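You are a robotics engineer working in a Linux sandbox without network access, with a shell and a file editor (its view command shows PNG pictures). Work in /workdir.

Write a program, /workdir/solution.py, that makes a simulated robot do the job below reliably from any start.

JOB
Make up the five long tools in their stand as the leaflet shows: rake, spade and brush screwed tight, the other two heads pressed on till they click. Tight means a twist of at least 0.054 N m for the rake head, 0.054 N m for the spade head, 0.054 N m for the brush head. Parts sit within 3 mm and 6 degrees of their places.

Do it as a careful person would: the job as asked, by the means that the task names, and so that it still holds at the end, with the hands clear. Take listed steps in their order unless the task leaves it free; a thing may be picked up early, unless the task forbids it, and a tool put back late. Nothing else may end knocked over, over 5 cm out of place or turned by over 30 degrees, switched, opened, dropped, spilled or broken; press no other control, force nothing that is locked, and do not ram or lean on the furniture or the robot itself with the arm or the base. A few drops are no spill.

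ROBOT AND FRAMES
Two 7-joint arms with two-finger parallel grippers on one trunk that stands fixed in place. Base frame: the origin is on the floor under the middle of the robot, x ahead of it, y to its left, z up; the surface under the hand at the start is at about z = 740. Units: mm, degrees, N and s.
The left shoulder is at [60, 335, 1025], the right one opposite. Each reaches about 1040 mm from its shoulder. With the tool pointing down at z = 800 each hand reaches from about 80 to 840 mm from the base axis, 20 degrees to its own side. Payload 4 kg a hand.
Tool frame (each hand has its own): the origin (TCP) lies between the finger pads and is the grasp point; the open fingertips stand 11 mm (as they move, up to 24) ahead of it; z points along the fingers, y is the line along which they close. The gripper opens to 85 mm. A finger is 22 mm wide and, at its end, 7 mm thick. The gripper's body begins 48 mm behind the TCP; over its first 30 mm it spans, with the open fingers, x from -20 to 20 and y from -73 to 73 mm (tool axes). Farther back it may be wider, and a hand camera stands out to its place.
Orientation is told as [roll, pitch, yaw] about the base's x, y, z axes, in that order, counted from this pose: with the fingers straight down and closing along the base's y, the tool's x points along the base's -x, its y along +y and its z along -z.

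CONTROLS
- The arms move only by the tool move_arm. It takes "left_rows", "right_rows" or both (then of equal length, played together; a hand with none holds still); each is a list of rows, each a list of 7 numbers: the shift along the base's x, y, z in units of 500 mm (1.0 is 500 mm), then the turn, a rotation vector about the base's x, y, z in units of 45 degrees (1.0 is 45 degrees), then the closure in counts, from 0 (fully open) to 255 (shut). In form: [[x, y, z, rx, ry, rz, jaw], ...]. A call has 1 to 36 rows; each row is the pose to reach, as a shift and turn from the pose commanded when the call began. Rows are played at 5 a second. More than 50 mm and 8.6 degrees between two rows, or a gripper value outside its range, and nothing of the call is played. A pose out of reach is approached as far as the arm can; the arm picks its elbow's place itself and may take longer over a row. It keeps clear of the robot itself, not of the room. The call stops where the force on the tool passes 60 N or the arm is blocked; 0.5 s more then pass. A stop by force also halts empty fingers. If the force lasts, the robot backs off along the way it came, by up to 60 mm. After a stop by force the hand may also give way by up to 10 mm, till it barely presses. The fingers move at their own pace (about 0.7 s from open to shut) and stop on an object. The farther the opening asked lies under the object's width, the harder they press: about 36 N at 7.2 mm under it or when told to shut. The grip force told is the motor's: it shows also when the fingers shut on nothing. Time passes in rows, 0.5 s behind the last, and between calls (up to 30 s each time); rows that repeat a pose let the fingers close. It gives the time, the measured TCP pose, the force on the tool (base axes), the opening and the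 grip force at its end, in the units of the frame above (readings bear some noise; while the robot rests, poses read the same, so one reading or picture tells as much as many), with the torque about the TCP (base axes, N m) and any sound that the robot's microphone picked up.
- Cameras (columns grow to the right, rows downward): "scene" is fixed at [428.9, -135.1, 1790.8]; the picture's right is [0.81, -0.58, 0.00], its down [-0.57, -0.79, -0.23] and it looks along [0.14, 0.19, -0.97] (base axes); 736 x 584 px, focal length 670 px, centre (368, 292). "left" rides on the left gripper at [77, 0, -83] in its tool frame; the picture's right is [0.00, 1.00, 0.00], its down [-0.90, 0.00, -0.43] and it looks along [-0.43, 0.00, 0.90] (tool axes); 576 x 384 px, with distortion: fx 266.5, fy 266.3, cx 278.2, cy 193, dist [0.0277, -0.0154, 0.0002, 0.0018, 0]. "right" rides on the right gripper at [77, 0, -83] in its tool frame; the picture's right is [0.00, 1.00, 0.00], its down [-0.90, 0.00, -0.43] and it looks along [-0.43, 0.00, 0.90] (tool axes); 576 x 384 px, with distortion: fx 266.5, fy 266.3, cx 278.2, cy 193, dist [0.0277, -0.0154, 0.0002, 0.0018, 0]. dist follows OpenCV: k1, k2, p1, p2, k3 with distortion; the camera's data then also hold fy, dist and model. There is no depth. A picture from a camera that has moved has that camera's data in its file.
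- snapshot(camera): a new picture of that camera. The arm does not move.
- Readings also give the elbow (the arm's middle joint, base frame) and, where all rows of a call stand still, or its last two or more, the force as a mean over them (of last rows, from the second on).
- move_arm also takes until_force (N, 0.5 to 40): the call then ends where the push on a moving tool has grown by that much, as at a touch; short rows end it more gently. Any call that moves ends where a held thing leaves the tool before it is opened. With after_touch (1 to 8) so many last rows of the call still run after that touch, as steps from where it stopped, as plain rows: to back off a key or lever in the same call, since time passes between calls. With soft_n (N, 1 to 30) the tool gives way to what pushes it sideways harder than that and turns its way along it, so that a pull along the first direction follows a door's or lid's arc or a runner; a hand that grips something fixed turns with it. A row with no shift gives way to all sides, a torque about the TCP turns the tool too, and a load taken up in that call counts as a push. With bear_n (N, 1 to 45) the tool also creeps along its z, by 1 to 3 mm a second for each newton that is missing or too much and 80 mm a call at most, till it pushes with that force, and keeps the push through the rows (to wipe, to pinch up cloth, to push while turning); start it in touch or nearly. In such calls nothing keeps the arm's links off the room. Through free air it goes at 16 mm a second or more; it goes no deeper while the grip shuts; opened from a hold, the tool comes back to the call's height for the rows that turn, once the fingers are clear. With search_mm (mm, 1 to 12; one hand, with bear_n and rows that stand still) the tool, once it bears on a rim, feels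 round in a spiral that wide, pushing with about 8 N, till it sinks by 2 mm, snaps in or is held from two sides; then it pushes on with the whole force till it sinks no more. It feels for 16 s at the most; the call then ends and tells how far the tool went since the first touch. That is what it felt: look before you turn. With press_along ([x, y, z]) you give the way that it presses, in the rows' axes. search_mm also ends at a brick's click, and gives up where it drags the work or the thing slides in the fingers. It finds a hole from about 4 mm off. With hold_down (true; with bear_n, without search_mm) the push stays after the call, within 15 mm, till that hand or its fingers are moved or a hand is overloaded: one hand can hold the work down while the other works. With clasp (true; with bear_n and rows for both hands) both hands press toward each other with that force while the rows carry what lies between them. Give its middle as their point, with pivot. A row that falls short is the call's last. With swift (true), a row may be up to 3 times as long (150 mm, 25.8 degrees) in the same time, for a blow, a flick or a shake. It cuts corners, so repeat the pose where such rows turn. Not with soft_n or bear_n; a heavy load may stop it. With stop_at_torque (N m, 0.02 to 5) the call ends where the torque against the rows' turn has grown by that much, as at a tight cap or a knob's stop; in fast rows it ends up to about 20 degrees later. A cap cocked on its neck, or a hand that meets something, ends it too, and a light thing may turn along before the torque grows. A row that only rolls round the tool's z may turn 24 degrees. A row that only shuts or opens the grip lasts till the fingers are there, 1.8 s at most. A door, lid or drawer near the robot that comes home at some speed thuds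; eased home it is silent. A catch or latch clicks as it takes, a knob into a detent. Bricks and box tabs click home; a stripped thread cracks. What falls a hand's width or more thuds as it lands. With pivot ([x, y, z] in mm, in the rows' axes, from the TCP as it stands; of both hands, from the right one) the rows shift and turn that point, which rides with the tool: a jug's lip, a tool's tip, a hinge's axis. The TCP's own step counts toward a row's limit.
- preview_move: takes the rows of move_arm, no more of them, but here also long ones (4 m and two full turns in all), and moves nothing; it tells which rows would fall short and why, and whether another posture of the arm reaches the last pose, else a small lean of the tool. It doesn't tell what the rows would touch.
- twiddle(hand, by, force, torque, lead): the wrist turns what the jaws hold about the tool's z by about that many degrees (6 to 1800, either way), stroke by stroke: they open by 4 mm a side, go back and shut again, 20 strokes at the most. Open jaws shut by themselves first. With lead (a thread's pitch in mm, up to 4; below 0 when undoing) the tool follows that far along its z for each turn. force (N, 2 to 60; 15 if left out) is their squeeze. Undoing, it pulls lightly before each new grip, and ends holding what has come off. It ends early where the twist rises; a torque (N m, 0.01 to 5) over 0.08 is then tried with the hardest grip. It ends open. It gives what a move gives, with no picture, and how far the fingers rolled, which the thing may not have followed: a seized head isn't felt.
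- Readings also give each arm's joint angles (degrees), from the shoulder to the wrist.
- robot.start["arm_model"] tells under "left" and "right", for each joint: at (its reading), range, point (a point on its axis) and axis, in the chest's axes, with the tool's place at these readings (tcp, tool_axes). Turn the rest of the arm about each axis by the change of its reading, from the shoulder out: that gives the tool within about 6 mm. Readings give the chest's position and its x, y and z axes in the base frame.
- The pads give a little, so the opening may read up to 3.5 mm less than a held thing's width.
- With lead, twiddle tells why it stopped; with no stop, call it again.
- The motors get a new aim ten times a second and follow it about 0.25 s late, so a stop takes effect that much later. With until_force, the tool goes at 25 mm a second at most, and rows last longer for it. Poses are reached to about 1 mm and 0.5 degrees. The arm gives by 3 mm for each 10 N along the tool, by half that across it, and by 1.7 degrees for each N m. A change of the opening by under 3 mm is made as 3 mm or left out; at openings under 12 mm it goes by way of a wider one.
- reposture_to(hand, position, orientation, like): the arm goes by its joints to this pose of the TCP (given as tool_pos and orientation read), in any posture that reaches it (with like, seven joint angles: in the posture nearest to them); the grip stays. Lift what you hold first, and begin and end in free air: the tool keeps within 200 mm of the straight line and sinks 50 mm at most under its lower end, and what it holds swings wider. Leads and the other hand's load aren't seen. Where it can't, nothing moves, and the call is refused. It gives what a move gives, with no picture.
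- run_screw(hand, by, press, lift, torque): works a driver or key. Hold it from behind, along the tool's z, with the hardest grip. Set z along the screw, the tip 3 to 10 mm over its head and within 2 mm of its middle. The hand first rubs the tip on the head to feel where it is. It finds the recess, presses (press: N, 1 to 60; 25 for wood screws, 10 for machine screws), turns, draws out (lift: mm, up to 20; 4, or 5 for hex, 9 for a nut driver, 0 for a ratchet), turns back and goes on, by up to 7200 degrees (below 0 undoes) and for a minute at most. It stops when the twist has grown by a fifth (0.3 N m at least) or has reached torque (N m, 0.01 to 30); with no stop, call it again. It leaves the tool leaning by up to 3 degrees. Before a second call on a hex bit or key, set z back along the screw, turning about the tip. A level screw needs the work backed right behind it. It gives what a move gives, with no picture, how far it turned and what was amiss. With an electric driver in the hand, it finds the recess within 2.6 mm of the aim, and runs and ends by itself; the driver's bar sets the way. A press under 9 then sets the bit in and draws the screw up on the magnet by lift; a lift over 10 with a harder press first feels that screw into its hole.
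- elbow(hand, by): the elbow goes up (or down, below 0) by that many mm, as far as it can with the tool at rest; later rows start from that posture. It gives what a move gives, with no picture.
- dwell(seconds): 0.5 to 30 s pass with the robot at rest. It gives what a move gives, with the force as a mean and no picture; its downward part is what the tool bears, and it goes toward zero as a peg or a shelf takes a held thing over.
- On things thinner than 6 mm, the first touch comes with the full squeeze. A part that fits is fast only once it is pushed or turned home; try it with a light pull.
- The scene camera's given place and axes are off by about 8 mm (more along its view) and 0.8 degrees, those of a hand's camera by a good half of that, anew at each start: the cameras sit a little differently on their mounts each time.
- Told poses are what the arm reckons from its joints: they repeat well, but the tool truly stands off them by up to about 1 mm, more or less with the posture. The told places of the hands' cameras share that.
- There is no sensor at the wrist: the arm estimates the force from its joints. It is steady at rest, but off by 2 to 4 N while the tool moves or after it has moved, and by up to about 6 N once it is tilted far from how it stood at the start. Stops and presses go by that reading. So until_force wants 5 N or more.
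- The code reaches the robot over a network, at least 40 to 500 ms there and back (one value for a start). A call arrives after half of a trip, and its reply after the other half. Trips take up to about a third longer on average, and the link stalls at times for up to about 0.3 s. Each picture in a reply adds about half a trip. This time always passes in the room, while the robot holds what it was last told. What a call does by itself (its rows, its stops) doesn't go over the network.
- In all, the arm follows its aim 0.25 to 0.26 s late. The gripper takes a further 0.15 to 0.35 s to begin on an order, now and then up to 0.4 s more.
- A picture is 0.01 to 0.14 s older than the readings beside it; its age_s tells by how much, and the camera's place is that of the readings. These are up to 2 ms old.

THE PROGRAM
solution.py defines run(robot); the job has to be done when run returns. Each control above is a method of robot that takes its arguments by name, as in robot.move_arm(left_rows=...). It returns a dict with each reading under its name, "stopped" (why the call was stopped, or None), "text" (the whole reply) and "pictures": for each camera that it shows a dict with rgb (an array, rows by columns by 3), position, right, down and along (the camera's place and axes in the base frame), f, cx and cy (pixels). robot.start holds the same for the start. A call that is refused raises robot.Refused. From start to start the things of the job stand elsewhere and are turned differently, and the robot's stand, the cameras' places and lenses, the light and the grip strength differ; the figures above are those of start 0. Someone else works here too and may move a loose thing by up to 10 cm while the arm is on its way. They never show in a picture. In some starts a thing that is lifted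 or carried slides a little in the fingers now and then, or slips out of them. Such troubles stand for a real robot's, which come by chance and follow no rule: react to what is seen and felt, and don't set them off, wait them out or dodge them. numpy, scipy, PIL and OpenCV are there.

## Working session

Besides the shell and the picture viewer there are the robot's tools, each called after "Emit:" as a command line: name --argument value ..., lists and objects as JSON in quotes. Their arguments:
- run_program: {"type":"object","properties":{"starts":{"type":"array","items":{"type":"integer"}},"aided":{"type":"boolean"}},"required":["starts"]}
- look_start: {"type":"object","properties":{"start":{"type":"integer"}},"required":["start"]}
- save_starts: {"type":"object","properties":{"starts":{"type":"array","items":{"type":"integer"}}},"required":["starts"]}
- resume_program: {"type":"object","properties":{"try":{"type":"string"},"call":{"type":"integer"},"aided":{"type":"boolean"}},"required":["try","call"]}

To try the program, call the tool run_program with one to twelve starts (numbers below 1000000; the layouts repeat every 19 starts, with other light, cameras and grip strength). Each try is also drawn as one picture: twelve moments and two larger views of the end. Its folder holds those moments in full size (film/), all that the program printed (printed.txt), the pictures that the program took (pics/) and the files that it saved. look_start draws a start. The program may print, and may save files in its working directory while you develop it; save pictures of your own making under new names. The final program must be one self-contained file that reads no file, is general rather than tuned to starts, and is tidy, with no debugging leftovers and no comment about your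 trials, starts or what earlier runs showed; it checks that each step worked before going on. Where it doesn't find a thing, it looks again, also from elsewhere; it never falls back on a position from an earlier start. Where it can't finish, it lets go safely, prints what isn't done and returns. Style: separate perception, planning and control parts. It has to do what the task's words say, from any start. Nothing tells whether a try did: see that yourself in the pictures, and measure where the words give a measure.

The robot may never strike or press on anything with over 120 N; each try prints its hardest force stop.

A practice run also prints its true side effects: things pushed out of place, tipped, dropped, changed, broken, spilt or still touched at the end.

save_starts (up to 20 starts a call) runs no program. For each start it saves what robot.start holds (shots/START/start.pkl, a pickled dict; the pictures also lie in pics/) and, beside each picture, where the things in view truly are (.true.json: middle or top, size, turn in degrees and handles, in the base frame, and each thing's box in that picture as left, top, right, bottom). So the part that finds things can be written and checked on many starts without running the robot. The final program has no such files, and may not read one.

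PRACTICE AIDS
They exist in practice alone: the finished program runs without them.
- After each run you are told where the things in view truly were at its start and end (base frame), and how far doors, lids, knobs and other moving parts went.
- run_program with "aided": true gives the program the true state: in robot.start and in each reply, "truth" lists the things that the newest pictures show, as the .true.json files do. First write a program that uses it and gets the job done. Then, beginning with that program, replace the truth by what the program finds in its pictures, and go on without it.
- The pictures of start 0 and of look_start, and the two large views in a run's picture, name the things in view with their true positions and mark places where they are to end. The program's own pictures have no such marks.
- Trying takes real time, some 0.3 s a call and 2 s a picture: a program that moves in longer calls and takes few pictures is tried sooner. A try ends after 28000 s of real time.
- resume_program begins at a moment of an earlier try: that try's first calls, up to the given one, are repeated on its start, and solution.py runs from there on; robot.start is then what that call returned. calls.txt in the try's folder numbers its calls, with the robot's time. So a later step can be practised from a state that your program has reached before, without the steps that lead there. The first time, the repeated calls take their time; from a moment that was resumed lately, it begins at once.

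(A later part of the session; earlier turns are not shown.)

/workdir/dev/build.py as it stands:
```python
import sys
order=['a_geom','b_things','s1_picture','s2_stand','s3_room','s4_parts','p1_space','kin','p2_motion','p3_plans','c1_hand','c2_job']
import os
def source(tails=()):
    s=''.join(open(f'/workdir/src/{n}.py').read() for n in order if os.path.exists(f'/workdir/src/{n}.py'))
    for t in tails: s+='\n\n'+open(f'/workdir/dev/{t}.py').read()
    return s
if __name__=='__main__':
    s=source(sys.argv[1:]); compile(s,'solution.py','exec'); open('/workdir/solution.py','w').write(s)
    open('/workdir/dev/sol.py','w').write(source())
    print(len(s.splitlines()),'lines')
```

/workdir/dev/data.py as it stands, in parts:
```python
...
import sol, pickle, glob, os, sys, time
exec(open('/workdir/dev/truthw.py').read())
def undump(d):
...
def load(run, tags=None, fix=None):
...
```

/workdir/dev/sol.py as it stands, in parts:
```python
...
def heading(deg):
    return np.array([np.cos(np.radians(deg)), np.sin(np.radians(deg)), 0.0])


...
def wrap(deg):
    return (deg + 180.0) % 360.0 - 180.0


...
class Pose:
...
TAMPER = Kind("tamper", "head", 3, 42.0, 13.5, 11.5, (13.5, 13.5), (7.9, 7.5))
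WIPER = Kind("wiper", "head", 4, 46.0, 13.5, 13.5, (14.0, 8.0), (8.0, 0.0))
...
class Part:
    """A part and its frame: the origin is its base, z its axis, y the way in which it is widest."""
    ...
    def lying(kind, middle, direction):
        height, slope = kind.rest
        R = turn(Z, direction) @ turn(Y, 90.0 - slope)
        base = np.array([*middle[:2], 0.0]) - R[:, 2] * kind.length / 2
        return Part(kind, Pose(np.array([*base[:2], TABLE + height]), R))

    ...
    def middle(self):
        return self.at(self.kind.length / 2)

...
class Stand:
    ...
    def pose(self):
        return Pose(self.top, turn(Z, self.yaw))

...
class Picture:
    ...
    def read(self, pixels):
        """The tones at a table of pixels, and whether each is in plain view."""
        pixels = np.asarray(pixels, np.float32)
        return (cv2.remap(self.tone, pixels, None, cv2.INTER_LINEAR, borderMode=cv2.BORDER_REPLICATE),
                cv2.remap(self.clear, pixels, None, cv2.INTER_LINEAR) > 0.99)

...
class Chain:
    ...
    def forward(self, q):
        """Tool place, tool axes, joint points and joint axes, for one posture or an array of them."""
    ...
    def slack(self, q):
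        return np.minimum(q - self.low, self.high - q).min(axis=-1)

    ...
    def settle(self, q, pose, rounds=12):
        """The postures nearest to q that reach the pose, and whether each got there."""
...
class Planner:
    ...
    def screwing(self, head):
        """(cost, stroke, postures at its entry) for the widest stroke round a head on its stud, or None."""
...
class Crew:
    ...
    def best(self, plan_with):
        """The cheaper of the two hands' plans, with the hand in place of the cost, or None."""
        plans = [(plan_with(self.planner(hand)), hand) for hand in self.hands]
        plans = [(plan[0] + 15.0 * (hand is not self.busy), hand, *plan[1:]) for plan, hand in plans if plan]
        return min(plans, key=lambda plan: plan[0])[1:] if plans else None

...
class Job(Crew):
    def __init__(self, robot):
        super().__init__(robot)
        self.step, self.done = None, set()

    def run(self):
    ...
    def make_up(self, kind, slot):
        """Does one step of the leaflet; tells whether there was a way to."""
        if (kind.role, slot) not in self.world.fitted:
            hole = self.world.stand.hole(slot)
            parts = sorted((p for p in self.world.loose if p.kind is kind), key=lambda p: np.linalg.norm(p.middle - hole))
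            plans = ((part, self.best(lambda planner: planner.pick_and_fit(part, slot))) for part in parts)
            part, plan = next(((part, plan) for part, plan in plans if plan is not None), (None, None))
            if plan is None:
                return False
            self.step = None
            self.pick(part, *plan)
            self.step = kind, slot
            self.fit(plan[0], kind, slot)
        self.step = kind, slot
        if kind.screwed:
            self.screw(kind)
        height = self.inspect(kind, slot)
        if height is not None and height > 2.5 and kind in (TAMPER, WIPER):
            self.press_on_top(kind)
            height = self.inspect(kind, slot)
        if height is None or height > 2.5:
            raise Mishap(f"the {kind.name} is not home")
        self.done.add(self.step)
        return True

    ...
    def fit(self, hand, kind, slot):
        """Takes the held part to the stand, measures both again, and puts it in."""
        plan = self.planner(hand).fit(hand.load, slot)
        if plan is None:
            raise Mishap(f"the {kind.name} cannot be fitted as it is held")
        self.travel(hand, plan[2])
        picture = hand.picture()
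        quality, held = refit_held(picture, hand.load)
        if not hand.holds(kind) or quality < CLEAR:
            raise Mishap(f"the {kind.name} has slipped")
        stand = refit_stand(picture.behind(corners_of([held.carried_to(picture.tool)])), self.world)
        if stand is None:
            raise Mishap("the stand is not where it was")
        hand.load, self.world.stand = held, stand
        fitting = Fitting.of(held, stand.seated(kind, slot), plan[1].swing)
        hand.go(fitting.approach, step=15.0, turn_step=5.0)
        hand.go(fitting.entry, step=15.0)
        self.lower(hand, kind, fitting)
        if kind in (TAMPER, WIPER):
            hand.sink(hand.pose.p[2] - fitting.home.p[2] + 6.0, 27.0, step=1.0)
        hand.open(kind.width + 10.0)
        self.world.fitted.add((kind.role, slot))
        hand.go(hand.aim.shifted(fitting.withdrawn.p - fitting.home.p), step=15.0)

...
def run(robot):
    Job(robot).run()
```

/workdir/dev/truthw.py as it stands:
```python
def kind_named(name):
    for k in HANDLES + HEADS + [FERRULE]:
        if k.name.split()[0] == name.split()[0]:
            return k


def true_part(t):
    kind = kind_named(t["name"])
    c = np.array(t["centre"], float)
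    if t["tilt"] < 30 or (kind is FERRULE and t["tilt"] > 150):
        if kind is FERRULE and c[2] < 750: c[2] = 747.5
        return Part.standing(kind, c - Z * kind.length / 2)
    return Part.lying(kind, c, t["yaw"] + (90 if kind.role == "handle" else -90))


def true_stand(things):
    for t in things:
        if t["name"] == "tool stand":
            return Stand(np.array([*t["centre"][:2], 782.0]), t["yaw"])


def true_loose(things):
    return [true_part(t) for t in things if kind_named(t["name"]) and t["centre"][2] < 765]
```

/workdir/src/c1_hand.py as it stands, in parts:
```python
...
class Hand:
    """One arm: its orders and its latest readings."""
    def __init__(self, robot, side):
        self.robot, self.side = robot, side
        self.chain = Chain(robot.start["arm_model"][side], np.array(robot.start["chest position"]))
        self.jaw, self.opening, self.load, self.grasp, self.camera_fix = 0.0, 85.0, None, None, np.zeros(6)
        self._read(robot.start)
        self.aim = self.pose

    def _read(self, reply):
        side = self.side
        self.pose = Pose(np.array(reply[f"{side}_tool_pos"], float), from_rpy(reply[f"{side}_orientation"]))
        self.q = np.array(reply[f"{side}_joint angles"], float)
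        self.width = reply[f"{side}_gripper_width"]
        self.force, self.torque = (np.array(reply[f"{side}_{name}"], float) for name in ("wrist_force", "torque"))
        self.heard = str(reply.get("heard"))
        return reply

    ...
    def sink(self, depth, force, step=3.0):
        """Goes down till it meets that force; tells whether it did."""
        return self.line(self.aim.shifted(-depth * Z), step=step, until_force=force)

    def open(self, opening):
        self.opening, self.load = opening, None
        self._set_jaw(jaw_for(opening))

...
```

```bash
cd /workdir/src; python - <<'E'
s=open('c1_hand.py').read()
s=s.replace('''        self.heard = str(reply.get("heard"))
''','''        self.clicks += any(sound in str(reply.get("heard")) for sound in ("snap", "click"))
''').replace("        self._read(robot.start)\n","        self.clicks = 0\n        self._read(robot.start)\n")
open('c1_hand.py','w').write(s)
s=open('c2_job.py').read()
s=s.replace('''        self.step, self.done = None, set()
''','''        self.step, self.done, self.clicked = None, set(), set()
''')
s=s.replace('''        if height is not None and height > 2.5 and kind in (TAMPER, WIPER):
''','''        if kind in (TAMPER, WIPER) and height is not None and (height > 2.5 or kind not in self.clicked):
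''')
s=s.replace('''        self.lower(hand, kind, fitting)
        if kind in (TAMPER, WIPER):
            hand.sink(hand.pose.p[2] - fitting.home.p[2] + 6.0, 27.0, step=1.0)
''','''        clicks = hand.clicks
        self.lower(hand, kind, fitting)
        if kind in (TAMPER, WIPER):
            hand.sink(hand.pose.p[2] - fitting.home.p[2] + 6.0, 27.0, step=1.0)
        if hand.clicks > clicks:
            self.clicked.add(kind)
''')
open('c2_job.py','w').write(s)
E
cd ../dev; python build.py; cat > mock.py <<'E'
import sol, pickle, json, glob, sys, time, traceback
from sol import *
exec(open('/workdir/dev/truthw.py').read())
def setup(n,seed=0):
    rng=np.random.default_rng(n+100*seed)
    start=pickle.load(open(f'/workdir/shots/{n}/start.pkl','rb'))
    th={}
    for f in glob.glob(f'/workdir/shots/{n}/pics/*.true.json'):
        for t in json.load(open(f))['things']: th[(t['name'],tuple(t['centre']))]=t
    th=list(th.values()); loose=true_loose(th); st=true_stand(th)
    loose=[Part.lying(p.kind,p.middle,rng.uniform(0,360)) if p.kind in (TAMPER,) or (seed and p.kind.role=='head') else p for p in loose]
    lf=[t for t in th if t['name']=='leaflet']
    if lf:
        lean=wrap(2*(lf[0]['yaw']+90))/2; leaflet=((np.array(lf[0]['centre'])-97*heading(lean))[:2],lean,220.)
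    else: leaflet=(np.array([st.top[0]+190,st.top[1]+70]),0.,220.)
    lim=dict(front=min(p.middle[0] if p.kind.role!='handle' else p.pose.p[0] for p in loose)-12,wall=max(490,st.top[1]+480),border=st.top[1]-320,leaflet=leaflet)
    return start,st,loose,lim
class R:
    class Refused(Exception): pass
def go(n,seed=0,verbose=False):
    start,st,loose,lim=setup(n,seed); robot=R(); robot.start=start; T=dict(t=0.0,ev=[])
    def _play(h,rows,goal,**o):
        q,ok=h.chain.settle(h.q,goal,30); T['t']+=0.2*len(rows)+0.8
        if not ok or h.chain.slack(q)<0: T['ev'].append('UNREACH')
        h.q=q;h.pose=h.aim=goal;h.width=h.opening if h.jaw<255 else T['w']; return dict(stopped=None)
    def swing(h,q): T['t']+=np.abs(q-h.q).max()/20+1; h.q=q;h.pose=h.aim=Pose(*h.chain.forward(q)[:2]);return True
    class Pic:
        def __init__(s,h): s.tool=h.pose
        def behind(s,*a): return s
    Hand._play=_play;Hand.swing=swing;Hand.picture=lambda h:Pic(h);Hand.twist_about=lambda h,a:0.2*(h.jaw==255)
    sol.find_stand=lambda p:st; sol.calibrate=lambda p,s:(np.zeros(6),s); sol.find_limits=lambda p,w:replace(w,**lim)
    def fp(p,w,wanted):
        if not T.get('seen'): T['seen']=1; return [(0.7,x) for x in loose]
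        return [(0.7,x) for x in w.loose]
    sol.find_parts=fp; sol.refit_stand=lambda p,w:w.stand; sol.refit_held=lambda p,h:(0.7,h)
    def rl(p,w,part): T['w']=part.kind.width; return 0.7,part
    sol.refit_loose=rl; sol.refit_seated=lambda p,w,k,s:(0.6,0.0) if (k.role,s) in w.fitted else (0,0)
    class J(Job):
        def lower(s,h,k,f): h.go(f.home); h.clicks+=(k is WIPER)
        def pick(s,part,h,g,q): T['ev'].append(f"{part.kind.name[:3]}:{h.side[0]}"+(f"{g.style[1]:.0f}" if g.style[1] not in (-12,38) else '')); Job.pick(s,part,h,g,q)
        def put_down(s,h,f): T['ev'].append('DOWN'); Job.put_down(s,h,f)
        def screw(s,k): T['w']=13.5; p=s.best(lambda pl:pl.screwing(k)); T['ev'].append(f'scr:{p and p[0].side[0]}{p and p[1].angle:.0f}' if p else 'NOSCREW'); Job.screw(s,k)
    t0=time.time(); sol.print=lambda *a:T['ev'].append(' '.join(map(str,a)))
    try: J(robot).run()
    except Exception: traceback.print_exc()
    print(n,len(loose),'sim %d cpu %d'%(T['t'],time.time()-t0),' '.join(T['ev']),flush=True)
if __name__=='__main__':
    for n in map(int,sys.argv[2:]): go(n,int(sys.argv[1]))
E
export OMP_NUM_THREADS=1; (timeout 500 python mock.py 0 0 1 2 3 4 5 6 7 8 9 > m0.txt 2>&1 &  timeout 500 python mock.py 0 10 11 12 13 14 15 16 17 18 > m1.txt 2>&1; wait); cat m0.txt m1.txt | cut -c1-700
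```

```text
1871 lines
0 15 sim 1141 cpu 13 rak:r25 DOWN red:r yel:r gre:r blu:r whi:r fer:r fer:r fer:r fer:r fer:r54 rak:r scr:r60 UNREACH UNREACH UNREACH UNREACH UNREACH UNREACH UNREACH UNREACH UNREACH UNREACH UNREACH UNREACH UNREACH UNREACH UNREACH UNREACH spa:r scr:r55 bru:r scr:r55 tam:r wip:r All five tools are made up.
1 15 sim 187 cpu 5 Setback: the right arm found no way. Setback: the right arm found no way. Setback: the right arm found no way. Setback: the right arm found no way. Giving up. Not done: the red handle at the red dot, the yellow handle at the yellow dot, the green handle at the green dot, the blue handle at the blue dot, the white handle at the white dot, the ferrule at the red dot, the ferrule at the yellow dot, the ferrule at the green dot, the ferrule at the blue dot, the ferrule at the white dot, the rake at the red dot, the spade at the yellow dot, the brush at the green dot, the tamper at the blue dot, the wiper at the white dot.
2 15 sim 1194 cpu 13 bru:r DOWN red:l yel:l gre:l blu:l whi:l fer:l fer:l fer:l fer:l fer:l rak:r scr:r40 spa:r scr:r50 bru:r scr:r55 tam:r wip:r All five tools are made up.
3 15 sim 161 cpu 1 Setback: the right arm found no way. Setback: the right arm found no way. Setback: the right arm found no way. Setback: the right arm found no way. Giving up. Not done: the red handle at the red dot, the yellow handle at the yellow dot, the green handle at the green dot, the blue handle at the blue dot, the white handle at the white dot, the ferrule at the red dot, the ferrule at the yellow dot, the ferrule at the green dot, the ferrule at the blue dot, the ferrule at the white dot, the rake at the red dot, the spade at the yellow dot, the brush at the green dot, the tamper at the blue dot, the wiper at the white dot.
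4 15 sim 186 cpu 5 Setback: the right arm found no way. Setback: the right arm found no way. Setback: the right arm found no way. Setback: the right arm found no way. Giving up. Not done: the red handle at the red dot, the yellow handle at the yellow dot, the green handle at the green dot, the blue handle at the blue dot, the white handle at the white dot, the ferrule at the red dot, the ferrule at the yellow dot, the ferrule at the green dot, the ferrule at the blue dot, the ferrule at the white dot, the rake at the red dot, the spade at the yellow dot, the brush at the green dot, the tamper at the blue dot, the wiper at the white dot.
5 15 sim 187 cpu 4 Setback: the right arm found no way. Setback: the right arm found no way. Setback: the right arm found no way. Setback: the right arm found no way. Giving up. Not done: the red handle at the red dot, the yellow handle at the yellow dot, the green handle at the green dot, the blue handle at the blue dot, the white handle at the white dot, the ferrule at the red dot, the ferrule at the yellow dot, the ferrule at the green dot, the ferrule at the blue dot, the ferrule at the white dot, the rake at the red dot, the spade at the yellow dot, the brush at the green dot, the tamper at the blue dot, the wiper at the white dot.
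6 15 sim 160 cpu 1 Setback: the right arm found no way. Setback: the right arm found no way. Setback: the right arm found no way. Setback: the right arm found no way. Giving up. Not done: the red handle at the red dot, the yellow handle at the yellow dot, the green handle at the green dot, the blue handle at the blue dot, the white handle at the white dot, the ferrule at the red dot, the ferrule at the yellow dot, the ferrule at the green dot, the ferrule at the blue dot, the ferrule at the white dot, the rake at the red dot, the spade at the yellow dot, the brush at the green dot, the tamper at the blue dot, the wiper at the white dot.
7 15 sim 333 cpu 2 Setback: the left arm found no way. Setback: the left arm found no way. Setback: the left arm found no way. Setback: the left arm found no way. Giving up. Not done: the red handle at the red dot, the yellow handle at the yellow dot, the green handle at the green dot, the blue handle at the blue dot, the white handle at the white dot, the ferrule at the red dot, the ferrule at the yellow dot, the ferrule at the green dot, the ferrule at the blue dot, the ferrule at the white dot, the rake at the red dot, the spade at the yellow dot, the brush at the green dot, the tamper at the blue dot, the wiper at the white dot.
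8 15 sim 160 cpu 1 Setback: the right arm found no way. Setback: the right arm found no way. Setback: the right arm found no way. Setback: the right arm found no way. Giving up. Not done: the red handle at the red dot, the yellow handle at the yellow dot, the green handle at the green dot, the blue handle at the blue dot, the white handle at the white dot, the ferrule at the red dot, the ferrule at the yellow dot, the ferrule at the green dot, the ferrule at the blue dot, the ferrule at the white dot, the rake at the red dot, the spade at the yellow dot, the brush at the green dot, the tamper at the blue dot, the wiper at the white dot.
9 15 sim 1415 cpu 16 red:l yel:l gre:l-5 blu:l whi:l fer:l33 fer:l fer:l fer:l fer:l rak:r scr:r70 spa:r scr:r55 UNREACH UNREACH UNREACH UNREACH UNREACH UNREACH UNREACH bru:l scr:l55 UNREACH UNREACH UNREACH UNREACH wip:r-5 Setback: no hand can get at the tamper. Setback: no hand can get at the tamper. Setback: no hand can get at the tamper. Setback: no hand can get at the tamper. Setback: no hand can get at the tamper. Setback: no hand can get at the tamper. Setback: no hand can get at the tamper. Setback: no hand can get at the tamper. Setback: no hand can get at the tamper. Setback: no hand can get at the tamper. Giving up. Not done: the tamper at the blue dot.
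10 15 sim 161 cpu 2 Setback: the right arm found no way. Setback: the right arm found no way. Setback: the right arm found no way. Setback: the right arm found no way. Giving up. Not done: the red handle at the red dot, the yellow handle at the yellow dot, the green handle at the green dot, the blue handle at the blue dot, the white handle at the white dot, the ferrule at the red dot, the ferrule at the yellow dot, the ferrule at the green dot, the ferrule at the blue dot, the ferrule at the white dot, the rake at the red dot, the spade at the yellow dot, the brush at the green dot, the tamper at the blue dot, the wiper at the white dot.
11 15 sim 161 cpu 2 Setback: the right arm found no way. Setback: the right arm found no way. Setback: the right arm found no way. Setback: the right arm found no way. Giving up. Not done: the red handle at the red dot, the yellow handle at the yellow dot, the green handle at the green dot, the blue handle at the blue dot, the white handle at the white dot, the ferrule at the red dot, the ferrule at the yellow dot, the ferrule at the green dot, the ferrule at the blue dot, the ferrule at the white dot, the rake at the red dot, the spade at the yellow dot, the brush at the green dot, the tamper at the blue dot, the wiper at the white dot.
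12 15 sim 1459 cpu 21 red:r yel:l gre:l blu:l whi:l fer:l33 fer:l fer:l fer:l fer:l rak:l scr:l80 spa:r scr:r55 bru:r scr:r55 tam:r Setback: no hand can get at the wiper. Setback: no hand can get at the wiper. Setback: no hand can get at the wiper. Setback: no hand can get at the wiper. Setback: no hand can get at the wiper. Setback: no hand can get at the wiper. Setback: no hand can get at the wiper. Setback: no hand can get at the wiper. Setback: no hand can get at the wiper. Setback: no hand can get at the wiper. Giving up. Not done: the wiper at the white dot.
13 15 sim 1156 cpu 12 rak:l DOWN red:l yel:l gre:l blu:l whi:l fer:l fer:l fer:l fer:l fer:l rak:l scr:l65 UNREACH UNREACH spa:l scr:l55 bru:r scr:r55 tam:r wip:r All five tools are made up.
14 15 sim 693 cpu 15 red:r yel:r Setback: the right arm found no way. yel:l gre:l blu:l whi:l fer:l fer:r fer:r fer:r fer:r rak:r scr:r55 UNREACH UNREACH UNREACH UNREACH UNREACH UNREACH UNREACH UNREACH UNREACH UNREACH UNREACH UNREACH UNREACH UNREACH UNREACH UNREACH UNREACH UNREACH UNREACH UNREACH UNREACH UNREACH UNREACH Setback: the right arm found no way. Setback: the right arm found no way. Setback: the right arm found no way. Setback: the right arm found no way. Setback: the right arm found no way. Setback: the right arm found no way. Setback: the right arm found no way. Setback: the right arm found no way. Setback: the right arm found no way. Setback: the right arm found no way. Giving u
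15 15 sim 1145 cpu 11 rak:r12 DOWN red:r yel:r gre:r blu:r whi:r fer:r46 fer:r fer:r fer:r fer:r rak:r scr:l80 spa:l scr:l55 bru:r scr:r55 UNREACH UNREACH UNREACH UNREACH UNREACH UNREACH UNREACH UNREACH UNREACH UNREACH UNREACH UNREACH UNREACH tam:r wip:r All five tools are made up.
16 15 sim 1129 cpu 14 red:r yel:r gre:r blu:r whi:r fer:r fer:r46 fer:r fer:r fer:r rak:r scr:r60 UNREACH UNREACH UNREACH UNREACH UNREACH UNREACH UNREACH UNREACH UNREACH UNREACH UNREACH UNREACH UNREACH UNREACH UNREACH UNREACH spa:r scr:r55 bru:r scr:r55 tam:r wip:r All five tools are made up.
17 15 sim 1104 cpu 12 red:l yel:l gre:l blu:l whi:l fer:l fer:l fer:l fer:l fer:l rak:r scr:r60 UNREACH UNREACH UNREACH UNREACH UNREACH UNREACH UNREACH UNREACH UNREACH UNREACH UNREACH UNREACH UNREACH UNREACH UNREACH UNREACH spa:r scr:r55 UNREACH bru:r scr:r55 UNREACH UNREACH UNREACH UNREACH UNREACH UNREACH UNREACH UNREACH UNREACH UNREACH tam:r wip:r All five tools are made up.
18 15 sim 1130 cpu 13 red:r yel:l gre:l blu:l whi:l fer:l46 fer:l fer:l fer:l fer:l rak:r scr:r50 UNREACH spa:r scr:r55 UNREACH UNREACH UNREACH bru:r scr:r55 tam:r-19 wip:r All five tools are made up.
```

```bash
cd /workdir; ls; ls src dev; wc -l src/*; cat dev/build.py
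```

```text
dev
pics
runs
shots
solution.py
src
start0
dev:
a.png
aided.py
arm0.py
b.png
build.py
c.png
cam.py
d0r.npy
data.py
exp1.py
g.py
kin.py
lib0.py
lib1.py
logtail.py
m0.png
m0.txt
m1.png
m1.txt
m2.png
m3.png
m4.png
mock.py
mont.py
montage.py
o0.png
o1.png
ortho.py
res1.py
sol.py
surv.py
t1.py
t10.py
t11.py
t12.py
t13.py
t14.py
t15.py
t16.py
t17.py
t18.py
t19.py
t2.py
t3.py
t4.py
t5.py
t6.py
t7.py
t8.py
t9.py
tab.py
truthw.py

src:
a_geom.py
b_things.py
c1_hand.py
c2_job.py
kin.py
p1_space.py
p2_motion.py
p3_plans.py
s1_picture.py
s2_stand.py
s4_parts.py
   82 src/a_geom.py
  129 src/b_things.py
  126 src/c1_hand.py
  434 src/c2_job.py
   74 src/kin.py
  127 src/p1_space.py
   83 src/p2_motion.py
  264 src/p3_plans.py
  251 src/s1_picture.py
  136 src/s2_stand.py
  165 src/s4_parts.py
 1871 total
import sys
order=['a_geom','b_things','s1_picture','s2_stand','s3_room','s4_parts','p1_space','kin','p2_motion','p3_plans','c1_hand','c2_job']
import os
def source(tails=()):
    s=''.join(open(f'/workdir/src/{n}.py').read() for n in order if os.path.exists(f'/workdir/src/{n}.py'))
    for t in tails: s+='\n\n'+open(f'/workdir/dev/{t}.py').read()
    return s
if __name__=='__main__':
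    s=source(sys.argv[1:]); compile(s,'solution.py','exec'); open('/workdir/solution.py','w').write(s)
    open('/workdir/dev/sol.py','w').write(source())
    print(len(s.splitlines()),'lines')
```

```bash
cd /workdir/src; cat a_geom.py b_things.py
```

```text
"""Makes up the five long tools in their stand: handles, ferrules, screw-on heads, press-on heads.

The file has four parts: geometry and the parts' sizes, perception, planning, and control.
Lengths are in mm, angles in degrees, forces in N, all in the robot's base frame unless said otherwise.
"""
import warnings
from contextlib import suppress
from copy import copy
from dataclasses import dataclass, field, replace
from functools import lru_cache, partial
from itertools import chain, islice

import cv2
import numpy as np
from scipy import ndimage
from scipy.optimize import least_squares, linear_sum_assignment
from scipy.spatial.transform import Rotation

# ======================================================================================================
# Geometry
# ======================================================================================================

X, Y, Z = np.eye(3)
FINGERS_DOWN = np.diag([-1.0, 1.0, -1.0])


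def unit(v):
    v = np.asarray(v, float)
    return v / np.linalg.norm(v, axis=-1, keepdims=True)


def heading(deg):
    return np.array([np.cos(np.radians(deg)), np.sin(np.radians(deg)), 0.0])


def bearing(v):
    return float(np.degrees(np.arctan2(v[1], v[0])))


def wrap(deg):
    return (deg + 180.0) % 360.0 - 180.0


def turn(axis, deg):
    return Rotation.from_rotvec(np.radians(deg) * unit(axis)).as_matrix()


def from_rpy(rpy):
    return Rotation.from_euler("xyz", rpy, degrees=True).as_matrix() @ FINGERS_DOWN


def to_rpy(R):
    with warnings.catch_warnings(action="ignore"):  # a level tool has many equally good sets of angles
        return Rotation.from_matrix(R @ FINGERS_DOWN).as_euler("xyz", degrees=True)


def tool_axes(camera_side, lean=0.0, roll=0.0):
    """Fingers down with the camera towards the bearing `camera_side`; `lean` swings the fingers that way too."""
    return from_rpy([0.0, lean, camera_side + 180.0]) @ turn(X, roll)


@dataclass(frozen=True, eq=False)
class Pose:
    p: np.ndarray
    R: np.ndarray

    def shifted(self, d):
        return Pose(self.p + d, self.R)

    def turned(self, R, about=None):
        about = self.p if about is None else about
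        return Pose(about + R @ (self.p - about), R @ self.R)

    def world(self, local):
        return self.p + np.asarray(local, float) @ self.R.T

    def local(self, world):
        return (np.asarray(world, float) - self.p) @ self.R

    def way_to(self, other):
        """The shift and the rotation vector (degrees) that lead to the other pose."""
        return other.p - self.p, Rotation.from_matrix(other.R @ self.R.T).as_rotvec(degrees=True)


# ======================================================================================================
# The kit, and what is known of the workplace
# ======================================================================================================

COLOURS = ("red", "yellow", "green", "blue", "white")
SLOTS = range(5)
TABLE = 740.0
STAND_HALF, STAND_HEIGHT = np.array([147.0, 40.0]), 42.0
HOLE_PITCH, HOLE_ROW, HOLE_SIDE, HOLE_DEPTH, DOT_ROW, DOT_RADIUS = 55.0, 8.0, 16.7, 32.0, -20.0, 8.0
GRIP_LENGTH, SHAFT_END, SHAFT_RADIUS, STUD_RADIUS = 80.0, 150.0, 4.0, 2.5
SOCKET_LENGTH, SOCKET_RADIUS = 14.0, 6.75
LEAFLET_HALF, LEAFLET_LENGTH, LEAFLET_SLOPE = 210.0, 345.0, 51.0


@dataclass(frozen=True)
class Kind:
    """A sort of part. Lengths along it count from its base: the butt of a handle, the mouth of a head."""
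    name: str
    role: str
    slot: int
    length: float
    width: float        # across the fingers, where it is gripped
    hold: float         # how far along it the fingers may reach
    bulk: tuple         # the greatest half width and half thickness
    rest: tuple         # height of the base and slope of the axis as it lies on the table
    screwed: bool = False


HANDLES = [Kind(f"{colour} handle", "handle", slot, 160.0, 16.0, 77.0, (8.0, 8.0), (8.0, 0.0))
           for slot, colour in enumerate(COLOURS)]
FERRULE = Kind("ferrule", "ferrule", -1, 15.0, 16.0, 19.0, (8.0, 8.0), (8.0, 0.0))
RAKE = Kind("rake", "head", 0, 44.0, 13.5, 15.5, (14.0, 6.75), (9.3, -11.0), screwed=True)
SPADE = Kind("spade", "head", 1, 52.0, 13.5, 15.5, (12.0, 6.75), (8.9, -9.0), screwed=True)
BRUSH = Kind("brush", "head", 2, 40.0, 13.5, 15.5, (7.5, 7.5), (6.75, 1.0), screwed=True)
TAMPER = Kind("tamper", "head", 3, 42.0, 13.5, 11.5, (13.5, 13.5), (7.9, 7.5))
WIPER = Kind("wiper", "head", 4, 46.0, 13.5, 13.5, (14.0, 8.0), (8.0, 0.0))
HEADS = [RAKE, SPADE, BRUSH, TAMPER, WIPER]
# The leaflet's panels, as lists of (kind of part, its slot in the stand).
LEAFLET = [list(zip(HANDLES, SLOTS)), [(FERRULE, slot) for slot in SLOTS],
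           [(head, head.slot) for head in HEADS[:3]], [(head, head.slot) for head in HEADS[3:]]]


@dataclass(frozen=True, eq=False)
class Part:
    """A part and its frame: the origin is its base, z its axis, y the way in which it is widest."""
    kind: Kind
    pose: Pose

    @staticmethod
    def lying(kind, middle, direction):
        height, slope = kind.rest
        R = turn(Z, direction) @ turn(Y, 90.0 - slope)
        base = np.array([*middle[:2], 0.0]) - R[:, 2] * kind.length / 2
        return Part(kind, Pose(np.array([*base[:2], TABLE + height]), R))

    @staticmethod
    def standing(kind, base, facing=0.0):
        return Part(kind, Pose(np.asarray(base, float), turn(Z, facing)))

    @property
    def axis(self):
        return self.pose.R[:, 2]

    @property
    def upright(self):
        return self.axis[2] > 0.7

    @property
    def middle(self):
        return self.at(self.kind.length / 2)

    def at(self, length):
        return self.pose.p + length * self.axis

    def held_by(self, tool):
        """The same part, told in the tool's frame."""
        return Part(self.kind, Pose(tool.local(self.pose.p), tool.R.T @ self.pose.R))

    def carried_to(self, tool):
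        """A part told in the tool's frame, now in the base frame."""
        return Part(self.kind, Pose(tool.world(self.pose.p), tool.R @ self.pose.R))


@dataclass(frozen=True, eq=False)
class Stand:
    """The middle of the stand's top, and the bearing from its red end to its white end."""
    top: np.ndarray
    yaw: float

    @property
    def pose(self):
        return Pose(self.top, turn(Z, self.yaw))

    @property
    def inward(self):
        """The bearing, square to the row of holes, that leads away from the robot."""
        return wrap(2 * (self.yaw + 90.0)) / 2

    def hole(self, slot):
        return self.pose.world([(slot - 2) * HOLE_PITCH, HOLE_ROW, 0.0])

    def dot(self, slot):
        return self.pose.world([(slot - 2) * HOLE_PITCH, DOT_ROW, 0.6])

    def seated(self, kind, slot):
        """A part as it sits when it is home."""
        height = {"handle": 0.0, "ferrule": GRIP_LENGTH, "head": SHAFT_END}[kind.role] - HOLE_DEPTH
        return Part.standing(kind, self.hole(slot) + height * Z, self.inward)


@dataclass
class World:
    """What is known of the workplace. The first values are cautious limits that hold until it has been seen."""
    front: float = 300.0        # x of the table's edge
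    wall: float = 470.0         # y of the wall on the left
    border: float = -450.0      # y where the neighbour's mat begins
    leaflet: tuple = (np.array([760.0, 0.0]), 0.0, 600.0)   # middle of its foot, bearing of its lean, half width
    stand: Stand = None
    loose: list = field(default_factory=list)
    fitted: set = field(default_factory=set)                # (role, slot)

    def without(self, part):
        return replace(self, loose=[other for other in self.loose if other is not part])

    def in_stand(self):
        kinds = {"handle": HANDLES, "ferrule": [FERRULE] * 5, "head": HEADS}
        return [self.stand.seated(kinds[role][slot], slot) for role, slot in sorted(self.fitted)]
```

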